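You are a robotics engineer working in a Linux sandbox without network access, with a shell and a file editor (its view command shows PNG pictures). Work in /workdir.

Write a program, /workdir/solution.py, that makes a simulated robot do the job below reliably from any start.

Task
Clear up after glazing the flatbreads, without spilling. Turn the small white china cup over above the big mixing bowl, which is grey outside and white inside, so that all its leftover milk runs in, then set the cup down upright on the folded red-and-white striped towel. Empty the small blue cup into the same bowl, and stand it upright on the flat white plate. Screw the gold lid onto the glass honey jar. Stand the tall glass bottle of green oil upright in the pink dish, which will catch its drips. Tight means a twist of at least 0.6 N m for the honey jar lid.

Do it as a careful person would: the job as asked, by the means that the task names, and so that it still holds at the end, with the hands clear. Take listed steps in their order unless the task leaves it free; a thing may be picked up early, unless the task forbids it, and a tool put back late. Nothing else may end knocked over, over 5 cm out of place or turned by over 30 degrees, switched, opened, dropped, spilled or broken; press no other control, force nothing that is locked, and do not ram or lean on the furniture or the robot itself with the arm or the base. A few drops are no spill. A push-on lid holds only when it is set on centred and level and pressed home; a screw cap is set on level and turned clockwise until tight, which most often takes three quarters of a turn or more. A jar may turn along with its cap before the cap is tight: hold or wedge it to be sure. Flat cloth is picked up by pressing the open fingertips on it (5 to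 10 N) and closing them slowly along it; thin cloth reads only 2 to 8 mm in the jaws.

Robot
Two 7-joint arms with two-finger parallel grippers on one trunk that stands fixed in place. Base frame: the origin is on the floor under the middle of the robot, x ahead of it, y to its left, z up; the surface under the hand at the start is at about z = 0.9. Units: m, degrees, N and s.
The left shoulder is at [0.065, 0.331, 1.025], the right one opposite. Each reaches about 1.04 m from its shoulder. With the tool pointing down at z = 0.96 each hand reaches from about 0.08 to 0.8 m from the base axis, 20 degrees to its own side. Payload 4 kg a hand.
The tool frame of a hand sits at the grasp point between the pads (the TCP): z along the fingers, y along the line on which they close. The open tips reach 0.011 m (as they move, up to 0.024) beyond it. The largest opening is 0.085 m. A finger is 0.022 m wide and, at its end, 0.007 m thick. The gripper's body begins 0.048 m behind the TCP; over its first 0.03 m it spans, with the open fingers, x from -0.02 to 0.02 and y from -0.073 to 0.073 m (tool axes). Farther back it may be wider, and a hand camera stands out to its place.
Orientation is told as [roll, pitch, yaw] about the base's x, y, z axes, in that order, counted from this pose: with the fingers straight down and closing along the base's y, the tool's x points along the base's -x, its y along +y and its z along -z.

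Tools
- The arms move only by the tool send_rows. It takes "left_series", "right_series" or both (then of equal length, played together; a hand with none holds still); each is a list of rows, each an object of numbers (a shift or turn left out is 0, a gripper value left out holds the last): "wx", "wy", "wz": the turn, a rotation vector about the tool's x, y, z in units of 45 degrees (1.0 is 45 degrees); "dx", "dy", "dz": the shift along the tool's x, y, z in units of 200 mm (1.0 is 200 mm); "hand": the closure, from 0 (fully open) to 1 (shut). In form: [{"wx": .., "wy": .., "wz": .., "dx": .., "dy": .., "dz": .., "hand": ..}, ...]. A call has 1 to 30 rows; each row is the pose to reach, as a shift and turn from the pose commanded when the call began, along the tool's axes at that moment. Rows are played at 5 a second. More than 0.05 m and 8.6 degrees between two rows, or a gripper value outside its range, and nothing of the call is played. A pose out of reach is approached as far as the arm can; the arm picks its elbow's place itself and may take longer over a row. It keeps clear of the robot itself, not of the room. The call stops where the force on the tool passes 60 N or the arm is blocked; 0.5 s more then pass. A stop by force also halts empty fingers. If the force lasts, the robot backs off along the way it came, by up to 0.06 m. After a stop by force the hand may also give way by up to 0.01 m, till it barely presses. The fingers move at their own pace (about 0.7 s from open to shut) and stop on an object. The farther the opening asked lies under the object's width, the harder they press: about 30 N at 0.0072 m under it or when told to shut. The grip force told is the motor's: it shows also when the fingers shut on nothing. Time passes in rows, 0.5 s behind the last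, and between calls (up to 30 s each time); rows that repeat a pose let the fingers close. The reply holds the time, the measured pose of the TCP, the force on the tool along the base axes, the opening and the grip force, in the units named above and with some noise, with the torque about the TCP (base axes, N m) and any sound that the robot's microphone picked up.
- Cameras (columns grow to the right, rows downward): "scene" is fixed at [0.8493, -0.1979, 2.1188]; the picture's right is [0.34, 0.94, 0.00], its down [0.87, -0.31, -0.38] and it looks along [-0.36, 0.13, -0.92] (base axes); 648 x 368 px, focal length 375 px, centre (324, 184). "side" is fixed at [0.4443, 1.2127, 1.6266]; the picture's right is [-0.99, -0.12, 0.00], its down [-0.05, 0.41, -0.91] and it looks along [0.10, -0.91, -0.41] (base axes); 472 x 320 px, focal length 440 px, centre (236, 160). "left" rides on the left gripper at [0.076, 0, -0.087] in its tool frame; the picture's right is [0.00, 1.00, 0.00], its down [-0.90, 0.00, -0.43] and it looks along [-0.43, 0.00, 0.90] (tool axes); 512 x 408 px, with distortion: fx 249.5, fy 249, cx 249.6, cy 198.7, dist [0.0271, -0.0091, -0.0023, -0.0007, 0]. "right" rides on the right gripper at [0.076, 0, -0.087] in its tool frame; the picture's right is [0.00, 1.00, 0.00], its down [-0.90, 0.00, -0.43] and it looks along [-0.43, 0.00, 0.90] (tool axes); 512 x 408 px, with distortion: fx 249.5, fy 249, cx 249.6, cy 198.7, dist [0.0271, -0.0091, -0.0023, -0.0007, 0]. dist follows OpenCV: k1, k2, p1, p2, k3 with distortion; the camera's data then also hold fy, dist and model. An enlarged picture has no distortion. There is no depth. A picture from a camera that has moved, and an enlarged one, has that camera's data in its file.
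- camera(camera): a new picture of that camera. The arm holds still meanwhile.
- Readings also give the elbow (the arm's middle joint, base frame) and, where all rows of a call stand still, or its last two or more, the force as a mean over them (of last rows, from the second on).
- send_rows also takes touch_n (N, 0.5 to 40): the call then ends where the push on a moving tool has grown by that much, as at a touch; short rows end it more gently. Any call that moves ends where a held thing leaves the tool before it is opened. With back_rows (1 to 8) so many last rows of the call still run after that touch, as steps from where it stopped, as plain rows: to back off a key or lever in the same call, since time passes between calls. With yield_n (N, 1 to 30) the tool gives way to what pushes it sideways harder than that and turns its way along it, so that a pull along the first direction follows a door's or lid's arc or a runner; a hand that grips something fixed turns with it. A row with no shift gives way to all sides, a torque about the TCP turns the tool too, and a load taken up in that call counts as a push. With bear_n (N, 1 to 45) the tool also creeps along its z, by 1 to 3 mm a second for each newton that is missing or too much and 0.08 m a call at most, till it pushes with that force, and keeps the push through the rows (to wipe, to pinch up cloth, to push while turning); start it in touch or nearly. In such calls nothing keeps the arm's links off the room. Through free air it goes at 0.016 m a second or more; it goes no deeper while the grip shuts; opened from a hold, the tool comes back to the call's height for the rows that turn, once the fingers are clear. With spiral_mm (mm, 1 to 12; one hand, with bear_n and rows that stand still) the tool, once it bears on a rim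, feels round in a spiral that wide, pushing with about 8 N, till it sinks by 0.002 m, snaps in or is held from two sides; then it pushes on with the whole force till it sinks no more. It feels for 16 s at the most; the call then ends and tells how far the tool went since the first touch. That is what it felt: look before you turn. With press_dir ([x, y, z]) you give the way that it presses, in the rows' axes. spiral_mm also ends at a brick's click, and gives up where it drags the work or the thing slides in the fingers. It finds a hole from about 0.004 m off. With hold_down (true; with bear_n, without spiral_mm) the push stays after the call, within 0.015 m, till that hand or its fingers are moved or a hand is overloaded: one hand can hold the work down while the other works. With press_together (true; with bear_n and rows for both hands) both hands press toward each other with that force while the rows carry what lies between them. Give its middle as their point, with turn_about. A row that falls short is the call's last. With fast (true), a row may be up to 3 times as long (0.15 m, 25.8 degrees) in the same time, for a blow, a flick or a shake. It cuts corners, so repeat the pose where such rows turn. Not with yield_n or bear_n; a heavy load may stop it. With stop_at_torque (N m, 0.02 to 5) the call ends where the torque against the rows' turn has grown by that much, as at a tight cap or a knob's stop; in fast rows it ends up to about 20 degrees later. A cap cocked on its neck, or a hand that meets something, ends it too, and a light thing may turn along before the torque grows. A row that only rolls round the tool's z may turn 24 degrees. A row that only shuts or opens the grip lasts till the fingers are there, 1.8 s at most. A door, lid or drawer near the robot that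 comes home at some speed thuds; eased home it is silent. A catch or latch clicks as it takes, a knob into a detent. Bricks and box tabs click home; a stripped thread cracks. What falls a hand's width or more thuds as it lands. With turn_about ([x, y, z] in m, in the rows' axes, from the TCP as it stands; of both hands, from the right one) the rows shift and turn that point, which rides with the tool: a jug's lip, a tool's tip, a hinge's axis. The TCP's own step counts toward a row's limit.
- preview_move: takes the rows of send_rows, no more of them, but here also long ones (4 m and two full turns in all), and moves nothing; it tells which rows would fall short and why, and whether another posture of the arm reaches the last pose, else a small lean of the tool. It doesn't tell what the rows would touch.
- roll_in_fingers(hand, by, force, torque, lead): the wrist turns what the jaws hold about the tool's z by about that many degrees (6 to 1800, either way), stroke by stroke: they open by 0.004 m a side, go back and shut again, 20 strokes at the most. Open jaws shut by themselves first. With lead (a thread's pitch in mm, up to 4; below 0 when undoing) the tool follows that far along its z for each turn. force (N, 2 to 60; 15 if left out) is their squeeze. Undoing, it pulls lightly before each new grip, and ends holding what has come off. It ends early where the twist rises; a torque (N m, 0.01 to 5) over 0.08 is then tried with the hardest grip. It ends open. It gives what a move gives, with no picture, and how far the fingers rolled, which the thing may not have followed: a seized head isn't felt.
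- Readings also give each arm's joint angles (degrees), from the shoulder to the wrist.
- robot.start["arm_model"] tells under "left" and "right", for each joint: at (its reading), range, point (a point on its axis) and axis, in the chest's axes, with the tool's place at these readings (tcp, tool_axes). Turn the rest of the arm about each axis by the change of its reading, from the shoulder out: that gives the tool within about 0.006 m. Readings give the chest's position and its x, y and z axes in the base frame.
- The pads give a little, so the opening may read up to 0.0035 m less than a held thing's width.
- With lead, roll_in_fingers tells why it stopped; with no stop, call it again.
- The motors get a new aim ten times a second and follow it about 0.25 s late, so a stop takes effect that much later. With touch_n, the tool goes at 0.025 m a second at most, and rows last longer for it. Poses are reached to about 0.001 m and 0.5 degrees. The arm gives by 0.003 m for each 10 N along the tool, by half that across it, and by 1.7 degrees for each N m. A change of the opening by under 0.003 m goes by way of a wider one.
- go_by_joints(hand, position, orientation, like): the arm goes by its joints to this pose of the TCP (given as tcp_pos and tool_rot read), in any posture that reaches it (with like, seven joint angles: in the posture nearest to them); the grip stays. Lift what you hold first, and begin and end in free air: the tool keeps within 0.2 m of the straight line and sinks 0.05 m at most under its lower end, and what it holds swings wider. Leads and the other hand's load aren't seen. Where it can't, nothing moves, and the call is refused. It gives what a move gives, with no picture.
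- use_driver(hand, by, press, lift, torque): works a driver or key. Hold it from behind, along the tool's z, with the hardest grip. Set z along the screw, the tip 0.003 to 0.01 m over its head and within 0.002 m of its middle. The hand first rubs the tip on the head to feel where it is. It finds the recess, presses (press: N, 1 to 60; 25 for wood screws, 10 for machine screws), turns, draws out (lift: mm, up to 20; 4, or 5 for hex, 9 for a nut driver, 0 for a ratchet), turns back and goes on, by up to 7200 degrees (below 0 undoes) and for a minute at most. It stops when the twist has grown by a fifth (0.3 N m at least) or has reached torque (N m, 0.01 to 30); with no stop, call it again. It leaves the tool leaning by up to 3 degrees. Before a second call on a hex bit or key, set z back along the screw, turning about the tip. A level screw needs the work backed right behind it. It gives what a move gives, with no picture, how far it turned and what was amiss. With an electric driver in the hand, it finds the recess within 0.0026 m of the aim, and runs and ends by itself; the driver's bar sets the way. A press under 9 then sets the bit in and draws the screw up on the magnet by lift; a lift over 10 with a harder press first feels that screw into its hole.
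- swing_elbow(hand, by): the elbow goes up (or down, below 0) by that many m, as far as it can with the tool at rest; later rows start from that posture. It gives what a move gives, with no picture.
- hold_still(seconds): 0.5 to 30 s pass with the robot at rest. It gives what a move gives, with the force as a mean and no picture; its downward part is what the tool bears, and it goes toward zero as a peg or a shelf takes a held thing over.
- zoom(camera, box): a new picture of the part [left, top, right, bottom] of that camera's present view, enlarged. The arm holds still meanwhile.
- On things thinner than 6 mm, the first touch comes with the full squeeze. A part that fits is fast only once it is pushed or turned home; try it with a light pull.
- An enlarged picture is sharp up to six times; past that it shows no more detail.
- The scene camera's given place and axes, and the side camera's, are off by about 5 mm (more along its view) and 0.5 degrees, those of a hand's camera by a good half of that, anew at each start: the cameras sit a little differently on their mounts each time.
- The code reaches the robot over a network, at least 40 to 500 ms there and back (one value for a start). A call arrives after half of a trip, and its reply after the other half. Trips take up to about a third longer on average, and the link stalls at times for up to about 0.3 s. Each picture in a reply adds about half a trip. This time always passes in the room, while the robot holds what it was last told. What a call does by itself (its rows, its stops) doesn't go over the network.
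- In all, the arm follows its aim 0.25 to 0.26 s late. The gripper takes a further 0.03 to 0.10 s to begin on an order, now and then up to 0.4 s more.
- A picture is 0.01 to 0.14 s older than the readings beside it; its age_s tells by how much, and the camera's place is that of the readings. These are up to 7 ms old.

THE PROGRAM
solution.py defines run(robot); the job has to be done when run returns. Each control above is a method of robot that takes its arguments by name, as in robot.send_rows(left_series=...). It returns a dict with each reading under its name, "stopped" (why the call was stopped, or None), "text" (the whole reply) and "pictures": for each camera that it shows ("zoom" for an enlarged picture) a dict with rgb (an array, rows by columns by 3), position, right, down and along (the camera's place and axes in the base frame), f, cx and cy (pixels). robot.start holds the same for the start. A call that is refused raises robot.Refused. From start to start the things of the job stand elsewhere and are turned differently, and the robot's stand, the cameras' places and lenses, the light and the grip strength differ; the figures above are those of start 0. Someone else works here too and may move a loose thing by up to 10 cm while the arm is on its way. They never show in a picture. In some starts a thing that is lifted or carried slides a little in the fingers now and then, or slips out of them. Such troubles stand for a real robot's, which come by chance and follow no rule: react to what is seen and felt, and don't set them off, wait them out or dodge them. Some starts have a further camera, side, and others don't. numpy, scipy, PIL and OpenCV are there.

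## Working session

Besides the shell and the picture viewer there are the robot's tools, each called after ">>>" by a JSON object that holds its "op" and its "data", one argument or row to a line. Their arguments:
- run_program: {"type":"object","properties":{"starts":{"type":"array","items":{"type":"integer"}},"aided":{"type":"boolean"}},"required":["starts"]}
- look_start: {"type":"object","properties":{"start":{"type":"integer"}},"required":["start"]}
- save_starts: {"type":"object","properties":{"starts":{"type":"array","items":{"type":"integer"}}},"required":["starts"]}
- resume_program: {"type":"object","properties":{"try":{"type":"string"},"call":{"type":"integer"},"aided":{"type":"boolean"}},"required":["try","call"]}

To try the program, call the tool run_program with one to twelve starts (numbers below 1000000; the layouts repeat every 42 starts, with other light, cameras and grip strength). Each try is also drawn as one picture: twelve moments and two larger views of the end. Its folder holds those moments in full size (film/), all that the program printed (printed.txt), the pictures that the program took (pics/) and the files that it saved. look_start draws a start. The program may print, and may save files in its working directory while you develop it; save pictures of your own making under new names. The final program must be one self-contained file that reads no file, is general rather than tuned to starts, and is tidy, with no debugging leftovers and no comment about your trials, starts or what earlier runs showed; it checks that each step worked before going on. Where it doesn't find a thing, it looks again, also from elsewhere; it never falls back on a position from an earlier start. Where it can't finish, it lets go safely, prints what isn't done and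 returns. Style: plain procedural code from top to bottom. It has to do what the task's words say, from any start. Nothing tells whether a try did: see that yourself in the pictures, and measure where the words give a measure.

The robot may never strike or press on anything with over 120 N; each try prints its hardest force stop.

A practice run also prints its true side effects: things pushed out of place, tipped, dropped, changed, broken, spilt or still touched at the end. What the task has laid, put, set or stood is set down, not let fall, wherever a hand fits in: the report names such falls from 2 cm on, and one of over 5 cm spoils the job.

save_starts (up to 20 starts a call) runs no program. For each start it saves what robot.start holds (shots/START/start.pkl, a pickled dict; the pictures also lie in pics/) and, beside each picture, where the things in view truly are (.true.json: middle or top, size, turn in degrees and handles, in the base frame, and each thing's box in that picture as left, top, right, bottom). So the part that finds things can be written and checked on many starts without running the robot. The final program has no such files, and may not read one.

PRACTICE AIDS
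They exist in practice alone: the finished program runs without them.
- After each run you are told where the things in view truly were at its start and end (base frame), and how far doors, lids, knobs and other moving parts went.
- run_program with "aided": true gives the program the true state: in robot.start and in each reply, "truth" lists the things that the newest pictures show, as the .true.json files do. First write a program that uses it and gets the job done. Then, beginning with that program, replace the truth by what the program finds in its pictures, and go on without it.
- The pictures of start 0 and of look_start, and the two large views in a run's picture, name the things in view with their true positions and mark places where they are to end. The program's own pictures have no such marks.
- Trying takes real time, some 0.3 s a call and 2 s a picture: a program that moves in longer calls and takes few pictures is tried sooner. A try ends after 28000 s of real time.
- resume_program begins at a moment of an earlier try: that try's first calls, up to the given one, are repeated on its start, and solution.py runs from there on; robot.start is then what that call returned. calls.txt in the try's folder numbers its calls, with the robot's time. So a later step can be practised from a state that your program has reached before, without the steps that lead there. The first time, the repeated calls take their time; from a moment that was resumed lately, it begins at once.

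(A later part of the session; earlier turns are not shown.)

View /workdir/v/a.png

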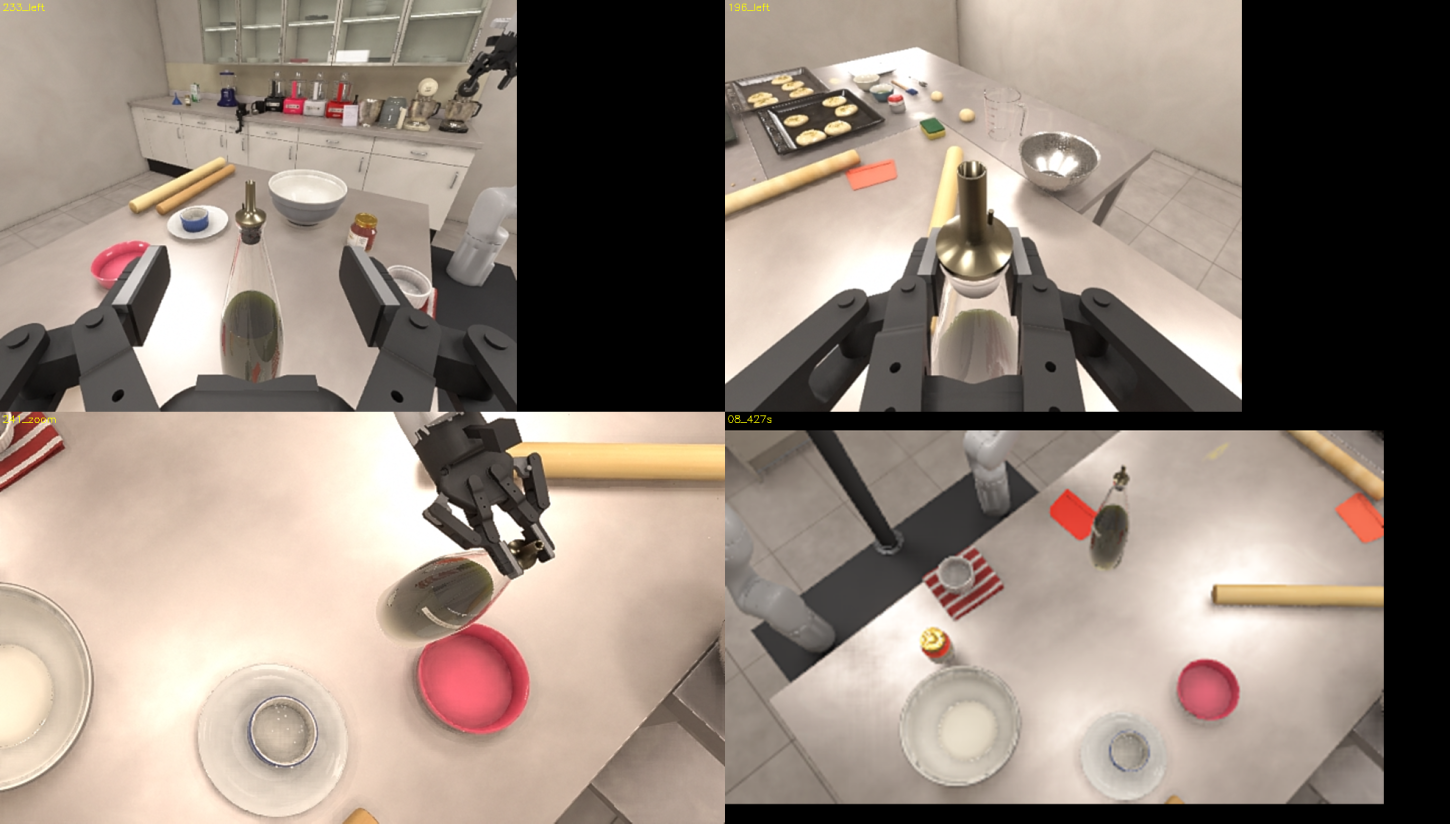

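```bash
cd /workdir; awk '/ENTER bottle/{f=1} f' runs/014_start84/log.txt | head -26 | cut -c1-200;  awk '/ENTER bottle/{n++} n>1' runs/014_start124/log.txt | head -26 | cut -c1-200; grep "look spot" runs/014_start84/log.txt | awk '$5!="scene"' | head -48
```

```text
== ENTER bottle left cost 29 [ 0.459  0.221  1.308 80.    70.     0.   ] [0. 0. 0.]
155 t342.7 carry_bottle/set_fingers l 1 p [0.4591, 0.2213, 1.3079] r [0.1, 70.1, -99.7] F [-0.3, 0.5, -0.3] T [-0.01, 0.05, 0.03] w 0.0853 q [-105, -56, -74, 53, 5, 101, -61] 
   look spot bottle left 156 err [-3.9  0.4] score 0.82 off 4
157 t345.4 stand_bottle/carry_bottle l 4 p [0.4621, 0.2851, 1.2358] r [0.0, 70.1, -100.0] F [-0.3, -0.1, 0.0] T [0.0, -0.01, 0.0] w 0.0853 q [-100, -59, -75, 76, 4, 83, -66] 
158 t349.1 stand_bottle/carry_bottle l 14 p [0.4748, 0.3492, 1.2384] r [0.1, 70.0, -100.0] F [0.1, 0.3, -0.3] T [0.02, 0.02, 0.0] w 0.0853 q [-104, -56, -74, 82, 5, 73, -64] 
159 t350.7 grip/set_fingers l 1 p [0.4753, 0.3483, 1.2388] r [0.3, 70.2, -99.9] F [2.5, -0.2, 3.7] T [-0.08, 0.03, 0.02] w 0.0293 q [-103, -56, -74, 82, 5, 73, -64] 
160 t354.0 stand_bottle/carry_bottle l 12 p [0.4755, 0.3496, 1.2942] r [-0.4, 69.9, -100.6] F [0.2, -0.4, -16.4] T [-0.11, 0.08, -0.02] w 0.0293 q [-106, -52, -72, 73, 7, 79, -59] 
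   look spot dish sceneZ 161 err [-11.3  15.7] score 0.94 off 20
162 t362.4 stand_bottle/carry_bottle l 30 p [0.7455, 0.2813, 1.2955] r [-0.5, 69.8, -130.4] F [1.1, 0.8, -17.1] T [-0.07, -0.04, -0.01] w 0.0293 q [-131, -52, -95, 43, -6, 67, -51] 
   look spot dish sceneZ 163 err [-3.2 12.6] score 0.02 off 20
   look spot dish left 164 err [-25.5  -7.8] score 0.00 off 6
165 t364.9 carry_bottle/hanging_offset l 0 p [0.7453, 0.2799, 1.2951] r [-1.0, 69.7, -130.9] F [-0.7, -0.2, -16.7] T [-0.11, 0.16, -0.02] w 0.0293 q [-131, -52, -95, 42, -6, 67, -51] 
166 t366.3 carry_bottle/hanging_offset l 0 p [0.7449, 0.2798, 1.2955] r [-1.0, 69.8, -130.9] F [-1.5, -0.1, -16.5] T [-0.07, 0.18, 0.0] w 0.0293 q [-131, -52, -95, 43, -6, 67, -51] 
167 t367.7 carry_bottle/hanging_offset l 0 p [0.745, 0.2799, 1.2956] r [-1.0, 69.8, -130.9] F [-1.0, -0.9, -15.7] T [-0.09, 0.19, -0.02] w 0.0293 q [-131, -52, -95, 43, -6, 67, -51] 
168 t370.7 stand_bottle/carry_bottle l 10 p [0.7329, 0.2723, 1.2947] r [-0.7, 69.7, -130.6] F [-0.2, -1.1, -15.7] T [-0.15, 0.08, 0.02] w 0.0293 q [-128, -52, -94, 45, -6, 67, -51] 
169 t375.1 carry_bottle/lower l 19 p [0.7311, 0.2721, 1.2461] r [0.1, 70.0, -130.0] F [0.5, -0.3, -10.1] T [-0.08, 0.05, -0.01] w 0.0293 q [-124, -55, -92, 56, -6, 59, -54] {'stopped': "stopped in row
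170 t377.8 release/set_fingers l 1 p [0.7311, 0.2701, 1.2442] r [0.2, 70.0, -129.8] F [0.6, 1.0, -0.5] T [0.0, -0.02, 0.03] w 0.0853 q [-124, -55, -92, 56, -6, 59, -54] 
171 t379.9 stand_bottle/carry_bottle l 6 p [0.667, 0.1942, 1.2439] r [0.1, 70.1, -129.9] F [-0.1, 0.2, 0.2] T [0.03, 0.0, -0.05] w 0.0853 q [-112, -56, -87, 58, -5, 66, -57] 
172 t382.4 travel/go_to_posture l 0 p [0.3665, 0.4337, 1.196] r [-3.6, 26.6, -107.3] F [0.1, -0.3, 0.2] T [0.01, 0.05, 0.0] w 0.0853 q [-106, -33, -59, 87, -13, 87, -30] 
173 t386.1 travel/go_to_posture l 0 p [0.1678, 0.5562, 1.308] r [0.0, 18.1, -114.7] F [-0.1, 0.3, 0.5] T [-0.02, 0.0, -0.03] w 0.0853 q [-63, -15, 1, 72, 1, 105, -1] 
   MOVED bottle [0.751, 0.285, 1.153] -> [0.735, 0.276, 1.101] tilt 0
   look spot bottle sceneZ 174 err [-5.7 12.8] score 0.73 off 22
   look spot dish sceneZ 175 err [-12.4   6. ] score 0.67 off 20
   look spot bottle sceneZ 176 err [-5.9 12.6] score 0.74 off 14
   look spot towel sceneZ 177 err [-11.3  15.4] score 0.64 off 24
   look spot white cup sceneZ 178 err [-12.   15.8] score 0.85 off 20
== ENTER bottle left cost 36 [  0.503   0.263   1.308 -30.     86.      0.   ] [0. 0. 0.]
183 t339.4 carry_bottle/set_fingers l 1 p [0.5035, 0.2629, 1.308] r [0.4, 85.9, 150.2] F [0.8, 0.3, 0.4] T [0.02, -0.03, -0.01] w 0.085 q [68, -40, 48, 124, -46, 0, 75] 
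   look spot bottle left 184 err [ 1.9 -0.6] score 0.78 off 7
185 t341.6 stand_bottle/carry_bottle l 4 p [0.5554, 0.2388, 1.2379] r [0.9, 85.9, 150.7] F [0.4, 0.7, 0.6] T [-0.03, 0.02, -0.02] w 0.085 q [97, -51, 62, 130, -40, -24, 81] 
186 t345.0 stand_bottle/carry_bottle l 14 p [0.6124, 0.2052, 1.2377] r [0.2, 85.9, 150.0] F [-0.4, -0.6, 0.3] T [0.0, 0.0, -0.01] w 0.085 q [110, -50, 71, 123, -36, -27, 80] 
187 t346.4 grip/set_fingers l 1 p [0.6121, 0.205, 1.2378] r [-0.3, 85.9, 149.6] F [-0.8, -0.4, 0.1] T [0.06, 0.01, -0.07] w 0.029 q [110, -50, 71, 123, -36, -27, 80] 
188 t350.1 stand_bottle/carry_bottle l 12 p [0.6123, 0.2068, 1.2952] r [-2.2, 86.1, 147.9] F [1.7, 0.8, -15.5] T [0.08, -0.12, -0.04] w 0.029 q [103, -40, 68, 116, -44, -16, 80] 
   look spot dish sceneZ 189 err [-5.6 -3.3] score 0.94 off 7
190 t357.1 stand_bottle/carry_bottle l 30 p [0.8828, 0.2282, 1.2903] r [6.7, 85.3, 171.7] F [0.0, 0.3, -16.2] T [0.04, 0.07, -0.05] w 0.029 q [148, -44, 114, 73, -55, -15, 94] 
   look spot dish sceneZ 191 err [-5.8 -4. ] score 0.71 off 7
192 t358.3 carry_bottle/hanging_offset l 0 p [0.8832, 0.2273, 1.2917] r [0.4, 85.8, 165.3] F [1.0, 0.4, -15.9] T [0.03, -0.15, 0.02] w 0.029 q [148, -45, 113, 73, -54, -16, 93] 
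193 t359.4 carry_bottle/hanging_offset l 0 p [0.8831, 0.2273, 1.2913] r [0.7, 85.7, 165.6] F [0.5, 0.4, -15.9] T [0.03, -0.18, 0.03] w 0.029 q [148, -45, 113, 73, -54, -15, 93] 
194 t360.4 carry_bottle/hanging_offset l 0 p [0.8828, 0.2276, 1.29] r [1.7, 85.5, 166.7] F [0.4, -0.2, -16.7] T [0.06, -0.15, 0.03] w 0.029 q [148, -44, 113, 73, -54, -15, 94] 
195 t364.0 stand_bottle/carry_bottle l 10 p [0.8928, 0.2273, 1.2952] r [3.7, 85.6, 168.5] F [0.0, -1.6, -15.6] T [-0.02, -0.09, 0.05] w 0.029 q [151, -44, 117, 70, -59, -13, 96] 
196 t368.3 carry_bottle/lower l 19 p [0.8914, 0.2287, 1.2429] r [-2.7, 86.1, 162.3] F [1.5, 0.9, -6.2] T [0.17, -0.18, 0.02] w 0.029 q [147, -53, 106, 77, -39, -22, 88] {'stopped': "stopped in row 19 
197 t371.1 release/set_fingers l 1 p [0.8933, 0.2296, 1.2368] r [2.3, 86.2, 167.1] F [-0.5, -0.4, -0.5] T [-0.02, 0.02, 0.0] w 0.0851 q [147, -54, 105, 77, -38, -22, 87] 
198 t373.7 stand_bottle/carry_bottle l 6 p [0.7962, 0.2556, 1.2365] r [1.9, 86.2, 166.7] F [0.4, 0.7, -0.1] T [-0.01, 0.01, -0.05] w 0.0851 q [132, -50, 94, 98, -32, -30, 80] 
199 t378.1 go_to_posture/go_to_posture l 0 p [0.5923, 0.3517, 1.4685] r [-66.0, 77.4, 94.7] F [-0.1, -0.9, -0.5] T [0.05, 0.0, 0.01] w 0.0851 q [67, -24, 57, 87, -11, 24, 43] 
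200 t381.8 go_to_posture/go_to_posture l 0 p [0.4668, 0.514, 1.2304] r [-12.8, 21.7, -170.0] F [1.0, 0.3, 0.2] T [-0.01, 0.04, 0.02] w 0.0851 q [11, 2, 30, 76, 9, 79, 7] 
201 t385.8 travel/go_to_posture l 0 p [0.167, 0.5561, 1.3082] r [-0.3, 17.9, -115.3] F [0.3, -0.1, 0.3] T [0.02, 0.01, 0.01] w 0.0851 q [-62, -15, 1, 72, 1, 105, -1] 
   MOVED bottle [0.884, 0.227, 1.149] -> [0.896, 0.229, 1.101] tilt 0
   look spot bottle sceneZ 202 err [-3.  -2.1] score 0.81 off 10
   look spot dish sceneZ 203 err [-5.8 -3.5] score 0.91 off 7
   look spot bottle sceneZ 204 err [-2.8 -1.8] score 0.82 off 4
   look spot dish sceneZ 205 err [-5.8 -3.4] score 0.92 off 7
206 t390.3 go_to_posture/go_to_posture l 0 p [0.4869, 0.6459, 1.1957] r [-12.4, 34.9, -132.5] F [0.4, 0.0, -0.2] T [0.04, 0.02, 0.02] w 0.0851 q [-26, 10, -6, 79, 30, 67, -36] 
   look spot bottle scene 5 err [-7.8 15.8] score 0.93 off 484
   look spot bottle sceneZ 6 err [-9.6 16.8] score 0.94 off 18
   look spot dish scene 7 err [-11.2  14.3] score 0.90 off 396
   look spot dish sceneZ 8 err [-11.3  15.4] score 0.95 off 18
   look spot bowl scene 9 err [-14.   16.7] score 0.71 off 225
   look spot bowl sceneZ 10 err [-14.   16.5] score 0.76 off 22
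   look spot towel scene 11 err [-12.3  13.1] score 0.72 off 251
   look spot towel sceneZ 12 err [-11.6  14.9] score 0.94 off 18
   look spot plate scene 13 err [-11.4  16.5] score 0.95 off 227
   look spot plate sceneZ 14 err [-11.   16.3] score 0.97 off 20
   look spot jar scene 15 err [-10.7  31.1] score 0.69 off 501
   look spot jar sceneZ 16 err [-11.5  19.1] score 0.78 off 33
   look spot lid scene 17 err [-7.3 16.8] score 0.91 off 436
   look spot lid sceneZ 18 err [-10.4  17. ] score 0.95 off 18
   look spot white cup sceneZ 20 err [-11.2  14.2] score 0.91 off 19
   look spot blue cup sceneZ 22 err [-10.6  15.5] score 0.88 off 21
   look spot bottle sceneZ 23 err [-9.1 15.4] score 0.94 off 19
   look spot towel sceneZ 24 err [-11.2  15.1] score 0.94 off 19
   look spot white cup sceneZ 25 err [-10.7  19. ] score 0.82 off 19
   look spot bowl sceneZ 26 err [-13.6  16.8] score 0.75 off 22
   look spot white cup right 29 err [-4.  -4.6] score 0.75 off 22
   look spot white cup right 31 err [-2.6 -7. ] score 0.80 off 6
   look spot bowl sceneZ 37 err [-14.3  17. ] score 0.80 off 139
   look spot bowl sceneZ 39 err [-14.2  17.3] score 0.81 off 22
   look spot bowl sceneZ 41 err [-11.5  19. ] score 0.61 off 22
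   look spot towel sceneZ 47 err [-14.7  16.5] score 0.97 off 43
   look spot towel sceneZ 49 err [-11.6  14. ] score 0.94 off 22
   look spot towel right 55 err [-11.4 -10.6] score 0.47 off 11
   look spot white cup right 56 err [-4.3 -6.4] score 0.75 off 2
   look spot bottle sceneZ 59 err [-8.  17.9] score 0.94 off 42
   look spot plate sceneZ 60 err [-11.1  17.6] score 0.94 off 44
   look spot blue cup sceneZ 61 err [-11.2  14.7] score 0.85 off 42
   look spot bowl sceneZ 62 err [-14.5  17. ] score 0.82 off 22
   look spot blue cup right 65 err [ 0.5 -3.2] score 0.85 off 10
   look spot bowl sceneZ 71 err [-13.8  17.4] score 0.81 off 22
   look spot bowl sceneZ 73 err [-12.5  15.4] score 0.53 off 22
   look spot plate sceneZ 79 err [-11.7  15.9] score 0.92 off 20
   look spot plate right 85 err [-1.7 -5.9] score 0.75 off 8
   look spot blue cup right 86 err [-0.3 -2.5] score 0.82 off 3
   look spot bottle sceneZ 89 err [-8.2 17.3] score 0.96 off 19
   look spot jar sceneZ 90 err [-10.5  19.4] score 0.72 off 46
   look spot lid sceneZ 91 err [-10.6  17. ] score 0.94 off 43
   look spot lid right 93 err [ 2.3 -2.5] score 0.80 off 5
   look spot jar right 105 err [-5.4 -1.7] score 0.70 off 2
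   look spot bottle sceneZ 151 err [-8.1 17.3] score 0.94 off 19
   look spot dish sceneZ 152 err [-11.4  16. ] score 0.94 off 42
   look spot bottle left 156 err [-3.9  0.4] score 0.82 off 4
   look spot dish sceneZ 161 err [-11.3  15.7] score 0.94 off 20
```

```bash
cd /workdir; ls; cat build.sh; wc -l parts/*; cat parts/00_head.py parts/10_kin.py
```

```text
build.sh
built.py
dev
log.pkl
parts
parts_v1
pics
runs
shots
solution.py
start0
v
#!/bin/bash
cd /workdir; cat parts/00* parts/10* parts/20* parts/30* parts/40* parts/45* parts/50* > built.py
case "$1" in truth|log) (cat built.py; sed "s/AIDMODE/$1/" dev/aid.py) > solution.py;; plain) cp built.py solution.py;; esac
   48 parts/00_head.py
   85 parts/10_kin.py
  192 parts/20_plan.py
  199 parts/30_move.py
  194 parts/40_vision.py
  207 parts/45_find.py
  693 parts/50_job.py
 1618 total
"""Clear up after glazing: empty two cups, close the honey jar, stand the oil bottle in its dish.

A "way" is (x, y, z, azimuth, lean, roll): the place of a work point that rides with the tool,
the direction in which the fingers lean away from straight down, how far they lean, and the
roll about them. With no roll the hand's camera is on the upper side.
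"""
import cv2
import numpy as np
from scipy.optimize import least_squares
from scipy.spatial.transform import Rotation

HANDS = ("left", "right")
TABLE = 0.9
UP = np.array([0.0, 0.0, 1.0])
KEEP = np.nan
TOOL_DOWN = np.diag([-1.0, 1.0, -1.0])
FULL_OPENING = 0.085
TABLE_MIDDLE = np.array([0.65, -0.1, TABLE])
MAP_CELL, MAP_CELLS = 0.005, 200

# Outline of each thing as stacked upright cylinders: (radius, height).
SHAPES = {
    "white cup": [(0.045, 0.046)],
    "blue cup": [(0.045, 0.046)],
    "bowl": [(0.13, 0.125)],
    "towel": [(0.105, 0.017)],
    "plate": [(0.1, 0.02)],
    "dish": [(0.074, 0.041)],
    "jar": [(0.035, 0.1)],
    "lid": [(0.03, 0.014)],
    "bottle": [(0.056, 0.23), (0.042, 0.3), (0.028, 0.4)],
}
# Things that may stand one on the other.
PAIRS = [("white cup", "towel"), ("blue cup", "plate"), ("lid", "jar"), ("bottle", "dish")]
SEAT = {"towel": 0.017, "plate": 0.006, "dish": 0.005}   # height at which things stand on these

state = {}    # the robot, its newest readings, its arm models and where each hand was sent
places = {}   # thing -> (x, y, z) of the middle of its foot


class Trouble(Exception):
    """A step did not come off."""


class Refusal(Trouble):
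    """The robot would not make a move, and nothing moved."""


# ---------------------------------------------------------------- kinematics

def attitude(angles):
    """Tool axes for (azimuth, lean, roll); takes one triple or many."""
    angles = np.asarray(angles, float) * [1, -1, 1] + [0, 180, 180]
    return Rotation.from_euler("ZYZ", angles, degrees=True).as_matrix()


def tool_pose(way, point):
    """TCP and tool axes that put the work point, given in tool axes, on the way."""
    axes = attitude(way[..., 3:])
    return way[..., :3] - axes @ point, axes


def heading(azimuth):
    angle = np.radians(azimuth)
    return np.stack([np.cos(angle), np.sin(angle), np.zeros_like(angle)], axis=-1)


def azimuth_of(vector):
    return np.degrees(np.arctan2(vector[1], vector[0]))


def level_distance(a, b):
    return float(np.linalg.norm(np.subtract(a[:2], b[:2])))


def shoulder_of(hand):
    return state["arms"][hand]["points"][1]


def read_arm_models(start):
    chest, origin = np.array(start["chest axes"]).T, np.array(start["chest position"])
    state["arms"] = {}
    for hand, model in start["arm_model"].items():
        axes = np.array(model["axis"]) @ chest.T
        axes /= np.linalg.norm(axes, axis=1, keepdims=True)
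        state["arms"][hand] = {
            "at": np.radians(model["at"]),
            "range": np.radians(model["range"]),
            "points": np.array(model["point"]) @ chest.T + origin,
            "axes": axes,
            "skews": [np.cross(np.eye(3), axis) for axis in axes],
            "tcp": chest @ model["tcp"] + origin,
            "tool": Rotation.from_matrix(chest @ np.array(model["tool_axes"]).T).as_matrix(),
        }


def forward(hand, joints):
    """TCP, tool axes, joint points and joint axes for a batch of postures."""
    arm = state["arms"][hand]
    count = len(joints)
    turn, shift = np.broadcast_to(np.eye(3), (count, 3, 3)), np.zeros((count, 3))
    points, axes = np.empty((count, 7, 3)), np.empty((count, 7, 3))
    for j, skew in enumerate(arm["skews"]):
        points[:, j] = turn @ arm["points"][j] + shift
        axes[:, j] = turn @ arm["axes"][j]
        angle = (joints[:, j] - arm["at"][j])[:, None, None]
        turn = turn @ (np.eye(3) + np.sin(angle) * skew + (1 - np.cos(angle)) * (skew @ skew))
        shift = points[:, j] - turn @ arm["points"][j]
    return turn @ arm["tcp"] + shift, turn @ arm["tool"], points, axes


def inverse(hand, joints, tcp, tool, rounds):
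    """Least joint motion toward the poses, as the arm itself moves; also gives the last miss."""
    for _ in range(rounds):
        at, axes_now, points, axes = forward(hand, joints)
        twist = 0.5 * np.cross(axes_now, tool, axis=-2).sum(-1)
        miss = np.concatenate([tcp - at, 0.3 * twist], axis=1)
        columns = np.concatenate([np.cross(axes, at[:, None] - points), 0.3 * axes], axis=2)
        normal = columns.transpose(0, 2, 1) @ columns + 1e-4 * np.eye(6)
        step = (columns @ np.linalg.solve(normal, miss[..., None]))[..., 0]
        joints = joints + step / np.maximum(1, np.abs(step).max(1, keepdims=True) / 0.5)
    return joints, np.linalg.norm(miss, axis=1)


def postures(hand, tcp, tool, tries):
    """Several postures for each pose, and the index of the pose that each belongs to."""
    index = np.repeat(np.arange(len(tcp)), tries)
    low, high = [-70, -10, -80, 50, -110, -90, -150], [70, 60, 80, 130, 110, 100, 150]
    joints = np.radians(state["random"].uniform(low, high, (len(index), 7)))
    joints, miss = inverse(hand, joints, tcp[index], tool[index], 18)
    return (joints[miss < 1e-3] + np.pi) % (2 * np.pi) - np.pi, index[miss < 1e-3]
```

```bash
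cd /workdir; cat parts/20_plan.py parts/30_move.py
```

```text
# ---------------------------------------------------------------- planning

# Balls that cover the hand (tool axes: x, y, z, radius) and the arm (share of the link, radius).
HAND_BALLS = np.array([
    [0, 0, -0.075, 0.032], [0, 0, -0.115, 0.042], [-0.037, 0, -0.1, 0.02], [0.08, 0, -0.095, 0.02],
    [0.055, 0.025, -0.155, 0.025], [0.055, -0.025, -0.155, 0.025], [0, 0, -0.16, 0.043],
    [0, 0, -0.21, 0.043], [0, 0, -0.26, 0.052], [0, 0, -0.31, 0.064]])
FOREARM = np.array([[0.0, 0.072], [0.2, 0.06], [0.4, 0.05], [0.6, 0.05], [0.8, 0.055]])
UPPER_ARM = np.array([[0.2, 0.06], [0.4, 0.055], [0.6, 0.055], [0.8, 0.062]])
TRUNK = (-0.01, 0.0, 0.045, 2.0)
CLUTTER_TOP = TABLE + 0.06
PARKED = np.radians([-65, -15, 0, 72, 0, 105, 0])   # folded, high and turned outward, out of the scene camera's way
JOINT_STRENGTH = np.array([34.8, 34.8, 34.8, 34.8, 7.5, 7.5, 7.5])


def make_grasp(opening=FULL_OPENING, point=(0, 0, 0), load=(), weight=0.0):
    """What the planner knows of a hand: opening, work point, balls and weight of its load."""
    return {"opening": opening, "point": np.array(point, float), "load": np.reshape(load, (-1, 4)), "weight": weight}


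def balls(frames, grasp):
    """Centres and radii of balls over the load, fingers, hand and arm, in this order."""
    tcp, tool, points, _ = frames
    half = grasp["opening"] / 2
    fingers = [[0, side * y, z, radius] for side in (1, -1) for y, z, radius in
               ((half + 0.004, 0.005, 0.014), (half + 0.012, -0.027, 0.017), (0.03 + half / 2, -0.06, 0.02))]
    rigid = np.vstack([grasp["load"], fingers, HAND_BALLS])
    shoulder, elbow, wrist = points[:, None, 1], points[:, None, 3], points[:, None, 5]
    centres = np.concatenate([tcp[:, None] + rigid[:, :3] @ tool.transpose(0, 2, 1),
                              elbow + FOREARM[:, :1] * (wrist - elbow),
                              shoulder + UPPER_ARM[:, :1] * (elbow - shoulder)], axis=1)
    return centres, np.concatenate([rigid[:, 3], FOREARM[:, 1], UPPER_ARM[:, 1]])


def surroundings(hand, ignore=(), partner=False):
    """Upright cylinders (x, y, radius, top) and the other arm's balls that a hand must miss."""
    cylinders = [TRUNK] + [(*place[:2], radius, place[2] + height) for name, place in places.items()
                           if name not in ignore for radius, height in SHAPES[name]]
    other = other_hand(hand)
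    cylinders.append((*state["arms"][other]["points"][0][:2], 0.06, 1.08))
    centres, radii = balls(forward(other, joints_now(other)[None]), make_grasp())
    return np.array(cylinders), np.column_stack([centres[0], radii + (-0.03 if partner else 0.02)])


def clutter_distance(x, y):
    """Level distance to the nearest thing on the table that is not part of the job."""
    index = [np.clip(np.round((value - middle) / MAP_CELL).astype(int) + MAP_CELLS, 0, 2 * MAP_CELLS)
             for value, middle in zip((x, y), TABLE_MIDDLE)]
    return state["clutter"][tuple(index)]


def joint_loads(frames, weight):
    """Torque of the arm's own weight and of its load on each joint."""
    tcp, _, points, axes = frames
    moments = np.zeros_like(points)
    for centre, force, joints in ((points[:, 3], 19.4, 3), (points[:, 5], 19.3, 5), (tcp, 10.0 + weight, 6)):
        moments[:, :joints] += force * (centre[:, None] - points[:, :joints])
    return moments[..., 0] * axes[..., 1] - moments[..., 1] * axes[..., 0]


def risk(hand, joints, grasp, around, leeway=0):
    """Cost of each posture: grows near things and joint limits, infinite where it is not safe.

    With a leeway of 1 the margins are narrower, for a move that is already under way.
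    """
    arm = state["arms"][hand]
    frames = forward(hand, joints)
    centres, radii = balls(frames, grasp)
    x, y, z = centres.astype(np.float32).transpose(2, 0, 1)
    cylinders, others = around
    gap = np.hypot(clutter_distance(x, y), np.maximum(z - CLUTTER_TOP, 0))
    for cx, cy, radius, top in cylinders.tolist():
        aside, above = np.maximum(np.sqrt((x - cx) ** 2 + (y - cy) ** 2) - radius, 0), np.maximum(z - top, 0)
        gap = np.minimum(gap, np.sqrt(aside ** 2 + above ** 2))
    for cx, cy, cz, radius in others[others[:, 3] > 0.018].tolist():
        gap = np.minimum(gap, np.sqrt((x - cx) ** 2 + (y - cy) ** 2 + (z - cz) ** 2) - radius)
    gap = (gap - radii).min(1)
    tips, whole_hand = len(grasp["load"]) + 6, len(radii) - len(FOREARM) - len(UPPER_ARM)
    over_table = (z - radii)[:, tips:].min(1) - TABLE
    shoulder, elbow = frames[2][:, 1], frames[2][:, 3]
    for share in (-0.3, 0.0, 0.3, 0.6):
        own = shoulder + share * ((elbow - shoulder) if share > 0 else 0.42 * UP)
        apart = np.linalg.norm(centres[:, :whole_hand] - own[:, None], axis=2) - radii[:whole_hand]
        gap = np.minimum(gap, apart.min(1) - 0.06)
    slack = np.degrees(np.minimum(joints - arm["range"][:, 0], arm["range"][:, 1] - joints)).min(1)
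    strain = np.abs(joint_loads(frames, grasp["weight"])) / JOINT_STRENGTH
    cost = (12 * np.maximum(1 - gap / 0.05, 0) ** 2 + 3 * np.maximum(1 - over_table / 0.03, 0) ** 2
            + 6 * np.maximum(1 - slack / 15, 0) ** 2 + 150 * (np.maximum(strain - 0.82, 0) ** 2).sum(1)
            + 20 * np.maximum(-0.03 - elbow[:, 0], 0) + 20 * np.maximum(TABLE + 0.2 - elbow[:, 2], 0))
    safe = (gap > 0.005 - 0.006 * leeway) & (over_table > 0.002 - 0.004 * leeway) & (slack > 3 - 2 * leeway)
    return np.where(safe & (strain.max(1) < 1 + 0.028 * leeway), cost, np.inf)


def trace(hand, joints, start, goal, grasp, around, leeway):
    """Follow a straight leg from each posture; gives the end postures and the legs' costs."""
    change = goal - start
    steps = np.maximum(np.linalg.norm(change[:, :3], axis=1) / 0.04, np.linalg.norm(change[:, 3:], axis=1) / 10)
    steps = np.maximum(np.ceil(steps), 1).astype(int)
    joints, cost = joints.copy(), steps.astype(float)
    for k in range(1, steps.max() + 1):
        live = np.flatnonzero((steps >= k) & np.isfinite(cost))
        if not len(live):
            break
        way = start[live] + change[live] * (k / steps[live])[:, None]
        moved, miss = inverse(hand, joints[live], *tool_pose(way, grasp["point"]), 3)
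        stride = np.degrees(np.abs(moved - joints[live]).max(1))
        cost[live] += np.where(miss < 0.002, (stride / 14) ** 4, np.inf) + risk(hand, moved, grasp, around, leeway)
        joints[live] = moved
    return joints, cost


def to(place=(KEEP, KEEP), z=KEEP, turn=0.0, lean=KEEP, roll=KEEP, back=0.0):
    """A step of a plan. The azimuth is given as a turn, and back stops short along the heading."""
    return [place[0], place[1], z, turn, lean, roll, back]


def resolve(way, step):
    """The way that a step leads to."""
    step = np.asarray(step, float)
    goal = np.where(np.isnan(step[..., :6]), way, step[..., :6])
    goal[..., 3] = way[..., 3] + step[..., 3]
    goal[..., :3] -= step[..., 6:] * heading(goal[..., 3])
    return goal


def entry_ways(step, azimuths, leans):
    return np.array([resolve(np.array([0, 0, 0, azimuth, lean, 0.0]), step) for azimuth in azimuths for lean in leans])


def search(hand, stages, entries=None):
    """Beam search through stages of (alternative step lists, grasp, surroundings).

    It begins at the hand's present way, or at any posture for any of the entry ways. Gives
    plans, cheapest first: cost, first posture, first way, and the ways of each stage.
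    """
    _, grasp, around = stages[0]
    if entries is None:
        joints, ways, cost = joints_now(hand)[None], way_now(hand, grasp["point"])[None], np.zeros(1)
    else:
        joints, index = postures(hand, *tool_pose(entries, grasp["point"]), max(20, 1000 // len(entries)))
        ways = entries[index]
        if not len(joints):
            return []
        travel = np.degrees(np.abs(joints - joints_now(hand)))
        cost = travel.max(1) / 15 + travel[:, :3].sum(1) / 40 + 3 * risk(hand, joints, grasp, around)
    first, history = joints, ways[:, None]
    for options, grasp, around in stages:
        options = np.array(options, float)
        order = np.argsort(cost)
        order = order[np.isfinite(cost[order])]
        if not len(order):
            return []
        kinds = np.column_stack([history[order, -1, 3] // 20, np.round(joints[order][:, [2, 4]] / 0.7)])
        order = order[np.sort(np.unique(kinds, axis=0, return_index=True)[1])][:max(12, 500 // len(options))]
        parent, steps = np.repeat(order, len(options)), np.tile(options, (len(order), 1, 1))
        first, history, joints, cost = first[parent], history[parent], joints[parent], cost[parent]
        for k in range(steps.shape[1]):
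            goal = resolve(history[:, -1], steps[:, k])
            joints, extra = trace(hand, joints, history[:, -1], goal, grasp, around, entries is None)
            history, cost = np.concatenate([history, goal[:, None]], axis=1), cost + extra
            alive = np.isfinite(cost)
            if not alive.any():
                return []
            first, history, joints, cost, steps = (a[alive] for a in (first, history, joints, cost, steps))
    cuts = np.cumsum([len(options[0]) for options, _, _ in stages])[:-1]
    return [{"hand": hand, "cost": cost[i], "posture": first[i], "entry": history[i, 0],
             "legs": np.split(history[i, 1:], cuts), "grasp": stages[0][1]} for i in np.argsort(cost)[:8]]


def joint_route(hand, goal, direct, partner):
    """Postures that lead the empty arm clear of everything to the goal, or None."""
    start, around = joints_now(hand), surroundings(hand, partner=partner)
    grasp = make_grasp(float(reading(hand, "gripper_width")))
    share = state["random"].uniform(0.1, 0.9, (160, 1))
    vias = start + share * (goal - start) + state["random"].normal(0, [0.5, 0.3, 0.4, 0.4, 0.4, 0.4, 0.3], (160, 7))
    vias[80:] = PARKED + state["random"].normal(0, [0.8, 0.2, 0.3, 0.2, 0.5, 0.3, 0.5], (80, 7))
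    vias[0] = (start + goal) / 2
    cost = np.where(np.arange(len(vias)) > 0, 8.0, 0.0 if direct else np.inf)
    leaving = forward(hand, start[None])[0]
    for a, b in ((start, vias), (vias, goal)):
        span = np.degrees(np.abs(b - a).max(1))
        path = (a + np.linspace(0, 1, 20)[:, None, None] * (b - a)).reshape(-1, 7)
        tcp = forward(hand, path)[0]
        danger = risk(hand, path, grasp, around) + np.where(tcp[:, 2] < TABLE + 0.04, np.inf, 0)
        danger = np.where(np.linalg.norm(tcp - leaving, axis=1) < 0.02, np.minimum(danger, 30), danger)
        cost += (span / 10 + 0.1) * (1 + danger.reshape(20, -1).mean(0))
    best = np.argmin(cost)
    if not np.isfinite(cost[best]):
        return None
    return [goal] if best == 0 else [vias[best], goal]


# ---------------------------------------------------------------- moving

def other_hand(hand):
    return HANDS[1 - HANDS.index(hand)]


def call(control, **arguments):
    """Use a control and keep its readings."""
    robot = state["robot"]
    try:
        reply = getattr(robot, control)(**arguments)
    except robot.Refused as refusal:
        raise Refusal(f"{control} was refused: {refusal}")
    if "time" in reply:
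        state["now"] = reply
    return reply


def reading(hand, name):
    return np.array(state["now"][f"{hand}_{name}"])


def joints_now(hand):
    return np.radians(reading(hand, "joint angles"))


def measured_pose(hand):
    turn = Rotation.from_euler("xyz", reading(hand, "tool_rot"), degrees=True)
    return reading(hand, "tcp_pos"), turn.as_matrix() @ TOOL_DOWN


def way_now(hand, point=np.zeros(3)):
    tcp, tool = state["sent"][hand]
    return np.concatenate([tcp + tool @ point, state["angles"][hand]])


def take_measured(hand):
    """After a stop the hand's aim is where it stands."""
    tcp, tool = state["sent"][hand] = measured_pose(hand)
    known = state["angles"][hand]

    def misfit(angles):
        turn = Rotation.from_matrix(attitude(angles).T @ tool).as_rotvec(degrees=True)
        return np.append(turn, 0.05 * (angles - known)[2])

    state["angles"][hand] = least_squares(misfit, known).x


def closure(opening):
    return float(np.clip(1 - opening / FULL_OPENING, 0, 1))


def follow(hand, ways, point=np.zeros(3), stride=0.04, swing=8.0, eased=0, opening=None, **options):
    """Move through the ways in straight legs. True if a touch or a torque ended the move.

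    Stride and swing bound a row. An eased leg has at least that many rows and starts and ends softly.
    """
    last, samples = way_now(hand, point), []
    for way in np.atleast_2d(np.array(ways, float)):
        tcp, tool = tool_pose(np.linspace(last, way, 21), point)
        length = np.linalg.norm(np.diff(tcp, axis=0), axis=1).max() * 20
        turn = np.degrees(Rotation.from_matrix(tool[1:] @ tool[:-1].transpose(0, 2, 1)).magnitude().max()) * 20
        rows = int(np.ceil(max(length / stride, turn / swing, 0.5) * (2 if eased else 1)))
        shares = np.linspace(0, 1, max(rows, eased) + 1)[1:, None]
        if eased:
            shares -= np.sin(2 * np.pi * shares) / (2 * np.pi)
        samples += list(last + shares * (way - last))
        last = way
    for batch in np.array_split(np.array(samples), -(-len(samples) // 30)):
        origin, axes = state["sent"][hand]
        tcp, tool = tool_pose(batch, point)
        turns = Rotation.from_matrix(axes.T @ tool).as_rotvec(degrees=True)
        rows = [dict(zip(("dx", "dy", "dz", "wx", "wy", "wz"), values))
                for values in np.hstack([(tcp - origin) @ axes / 0.2, turns / 45]).tolist()]
        if opening is not None:
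            rows[0]["hand"] = closure(opening)
        reply = call("send_rows", **{f"{hand}_series": rows}, **options)
        remarks = " ".join(f"{key}: {value}" for key, value in reply.items()
                           if key.startswith("stopped in") or "out of reach" in key)
        if remarks or reply["stopped"] or "bear_n" in options:
            at, axes = measured_pose(hand)
            nearest = np.argmin(np.linalg.norm(tcp - at, axis=1) + 0.1 * np.linalg.norm(tool - axes, axis=(1, 2)))
            state["angles"][hand] = batch[nearest, 3:]
            take_measured(hand)
        else:
            state["sent"][hand], state["angles"][hand] = (tcp[-1], tool[-1]), batch[-1, 3:]
        if remarks or reply["stopped"]:
            if "asked" in remarks:
                return True
            raise Trouble(f"the {hand} hand fell short ({remarks or reply['stopped']})")
    return False


def shift(hand, by, **options):
    return follow(hand, way_now(hand) + np.append(by, [0, 0, 0]), **options)


def set_fingers(hand, opening):
    """Open or shut the fingers and give the opening that they reach."""
    call("send_rows", **{f"{hand}_series": [{"hand": closure(opening)}]})
    return float(reading(hand, "gripper_width"))


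def go_to_posture(hand, goal):
    """Go by the joints, in halves where the tool would stray far from the straight line."""
    start = joints_now(hand)
    tcp, tool, _, _ = forward(hand, np.linspace(start, goal, 21))
    line = (tcp[-1] - tcp[0]) / (np.linalg.norm(tcp[-1] - tcp[0]) + 1e-9)
    along = np.clip((tcp - tcp[0]) @ line, 0, np.linalg.norm(tcp[-1] - tcp[0]))
    stray = np.linalg.norm(tcp - tcp[0] - along[:, None] * line, axis=1).max()
    if stray > 0.17 or tcp[:, 2].min() < min(tcp[0, 2], tcp[-1, 2]) - 0.035:
        go_to_posture(hand, (start + goal) / 2)
        return go_to_posture(hand, goal)
    turn = Rotation.from_matrix(tool[-1] @ TOOL_DOWN).as_euler("xyz", degrees=True)
    reply = call("go_by_joints", hand=hand, position=tcp[-1].tolist(), orientation=turn.tolist(),
                 like=np.degrees(goal).tolist())
    state["sent"][hand] = tcp[-1], tool[-1]
    if reply["stopped"] or np.linalg.norm(reading(hand, "tcp_pos") - tcp[-1]) > 0.02:
        take_measured(hand)
        raise Trouble(f"the {hand} arm did not reach its posture ({reply['stopped']})")


def travel(hand, goal, partner=False):
    """Bring an empty arm to a posture, by another route if one is refused. True if it got there."""
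    for attempt in range(4):
        route = joint_route(hand, goal, attempt == 0, partner)
        try:
            for posture in route or ():
                go_to_posture(hand, posture)
        except Refusal:
            continue
        if route:
            return True
    return False


def enter(plans, name, partner=False):
    """Bring an empty hand to the entry of the best plan that it can get to; gives that plan."""
    for plan in sorted(plans, key=lambda plan: plan["cost"])[:6]:
        hand = plan["hand"]
        if not partner:
            park(other_hand(hand))
        if travel(hand, plan["posture"], partner):
            state["angles"][hand] = plan["entry"][3:]
            return plan
    raise Trouble(f"no clear way to the {name}")


def is_parked(hand):
    return np.abs(joints_now(hand) - PARKED).max() < 0.4


def park(hand, partner=False):
    if not (is_parked(hand) or travel(hand, PARKED, partner)):
        raise Trouble(f"no clear way back for the {hand} arm")


def level_hand_first():
    """At the jar, the hand that holds it from the side has to leave before the one on top."""
    return sorted(HANDS, key=lambda hand: -measured_pose(hand)[1][2, 2])


def park_both():
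    for hand in level_hand_first():
        park(hand, partner=not is_parked(other_hand(hand)))


def advance(hand, stages, what):
    """Plan the stages afresh from where the hand stands; gives the ways of the first."""
    plans = search(hand, stages) or search(hand, stages[:2])
    if not plans:
        raise Trouble(f"the {hand} hand has no clear way {what}")
    return plans[0]["legs"][0]


def draw_back():
    """Before anything is known of the table: hands up and toward their shoulders, then aside."""
    for hand in HANDS:
        arm, (tcp, tool) = state["arms"][hand], measured_pose(hand)
        if tcp[2] < TABLE + 0.33:
            inward = (shoulder_of(hand) - tcp) * [1, 1, 0]
            goal = tcp + inward * (1 - 0.27 / np.linalg.norm(inward)) + (TABLE + 0.32 - tcp[2]) * UP
            joints, _ = inverse(hand, joints_now(hand)[None], goal[None], tool[None], 12)
            go_to_posture(hand, np.clip(joints[0], arm["range"][:, 0] + 0.03, arm["range"][:, 1] - 0.03))
        go_to_posture(hand, PARKED)


def begin(robot):
    places.clear()
    state.clear()
    state.update(robot=robot, now=robot.start, random=np.random.default_rng(0), sent={}, angles={},
                 held={}, above={}, blueness={}, drift={}, done=set(), scene=robot.start["pictures"]["scene"],
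                 clutter=np.ones((2 * MAP_CELLS + 1,) * 2))
    read_arm_models(robot.start)
    for hand in HANDS:
        state["angles"][hand] = np.array([180.0, 0.0, 0.0])
        take_measured(hand)
```

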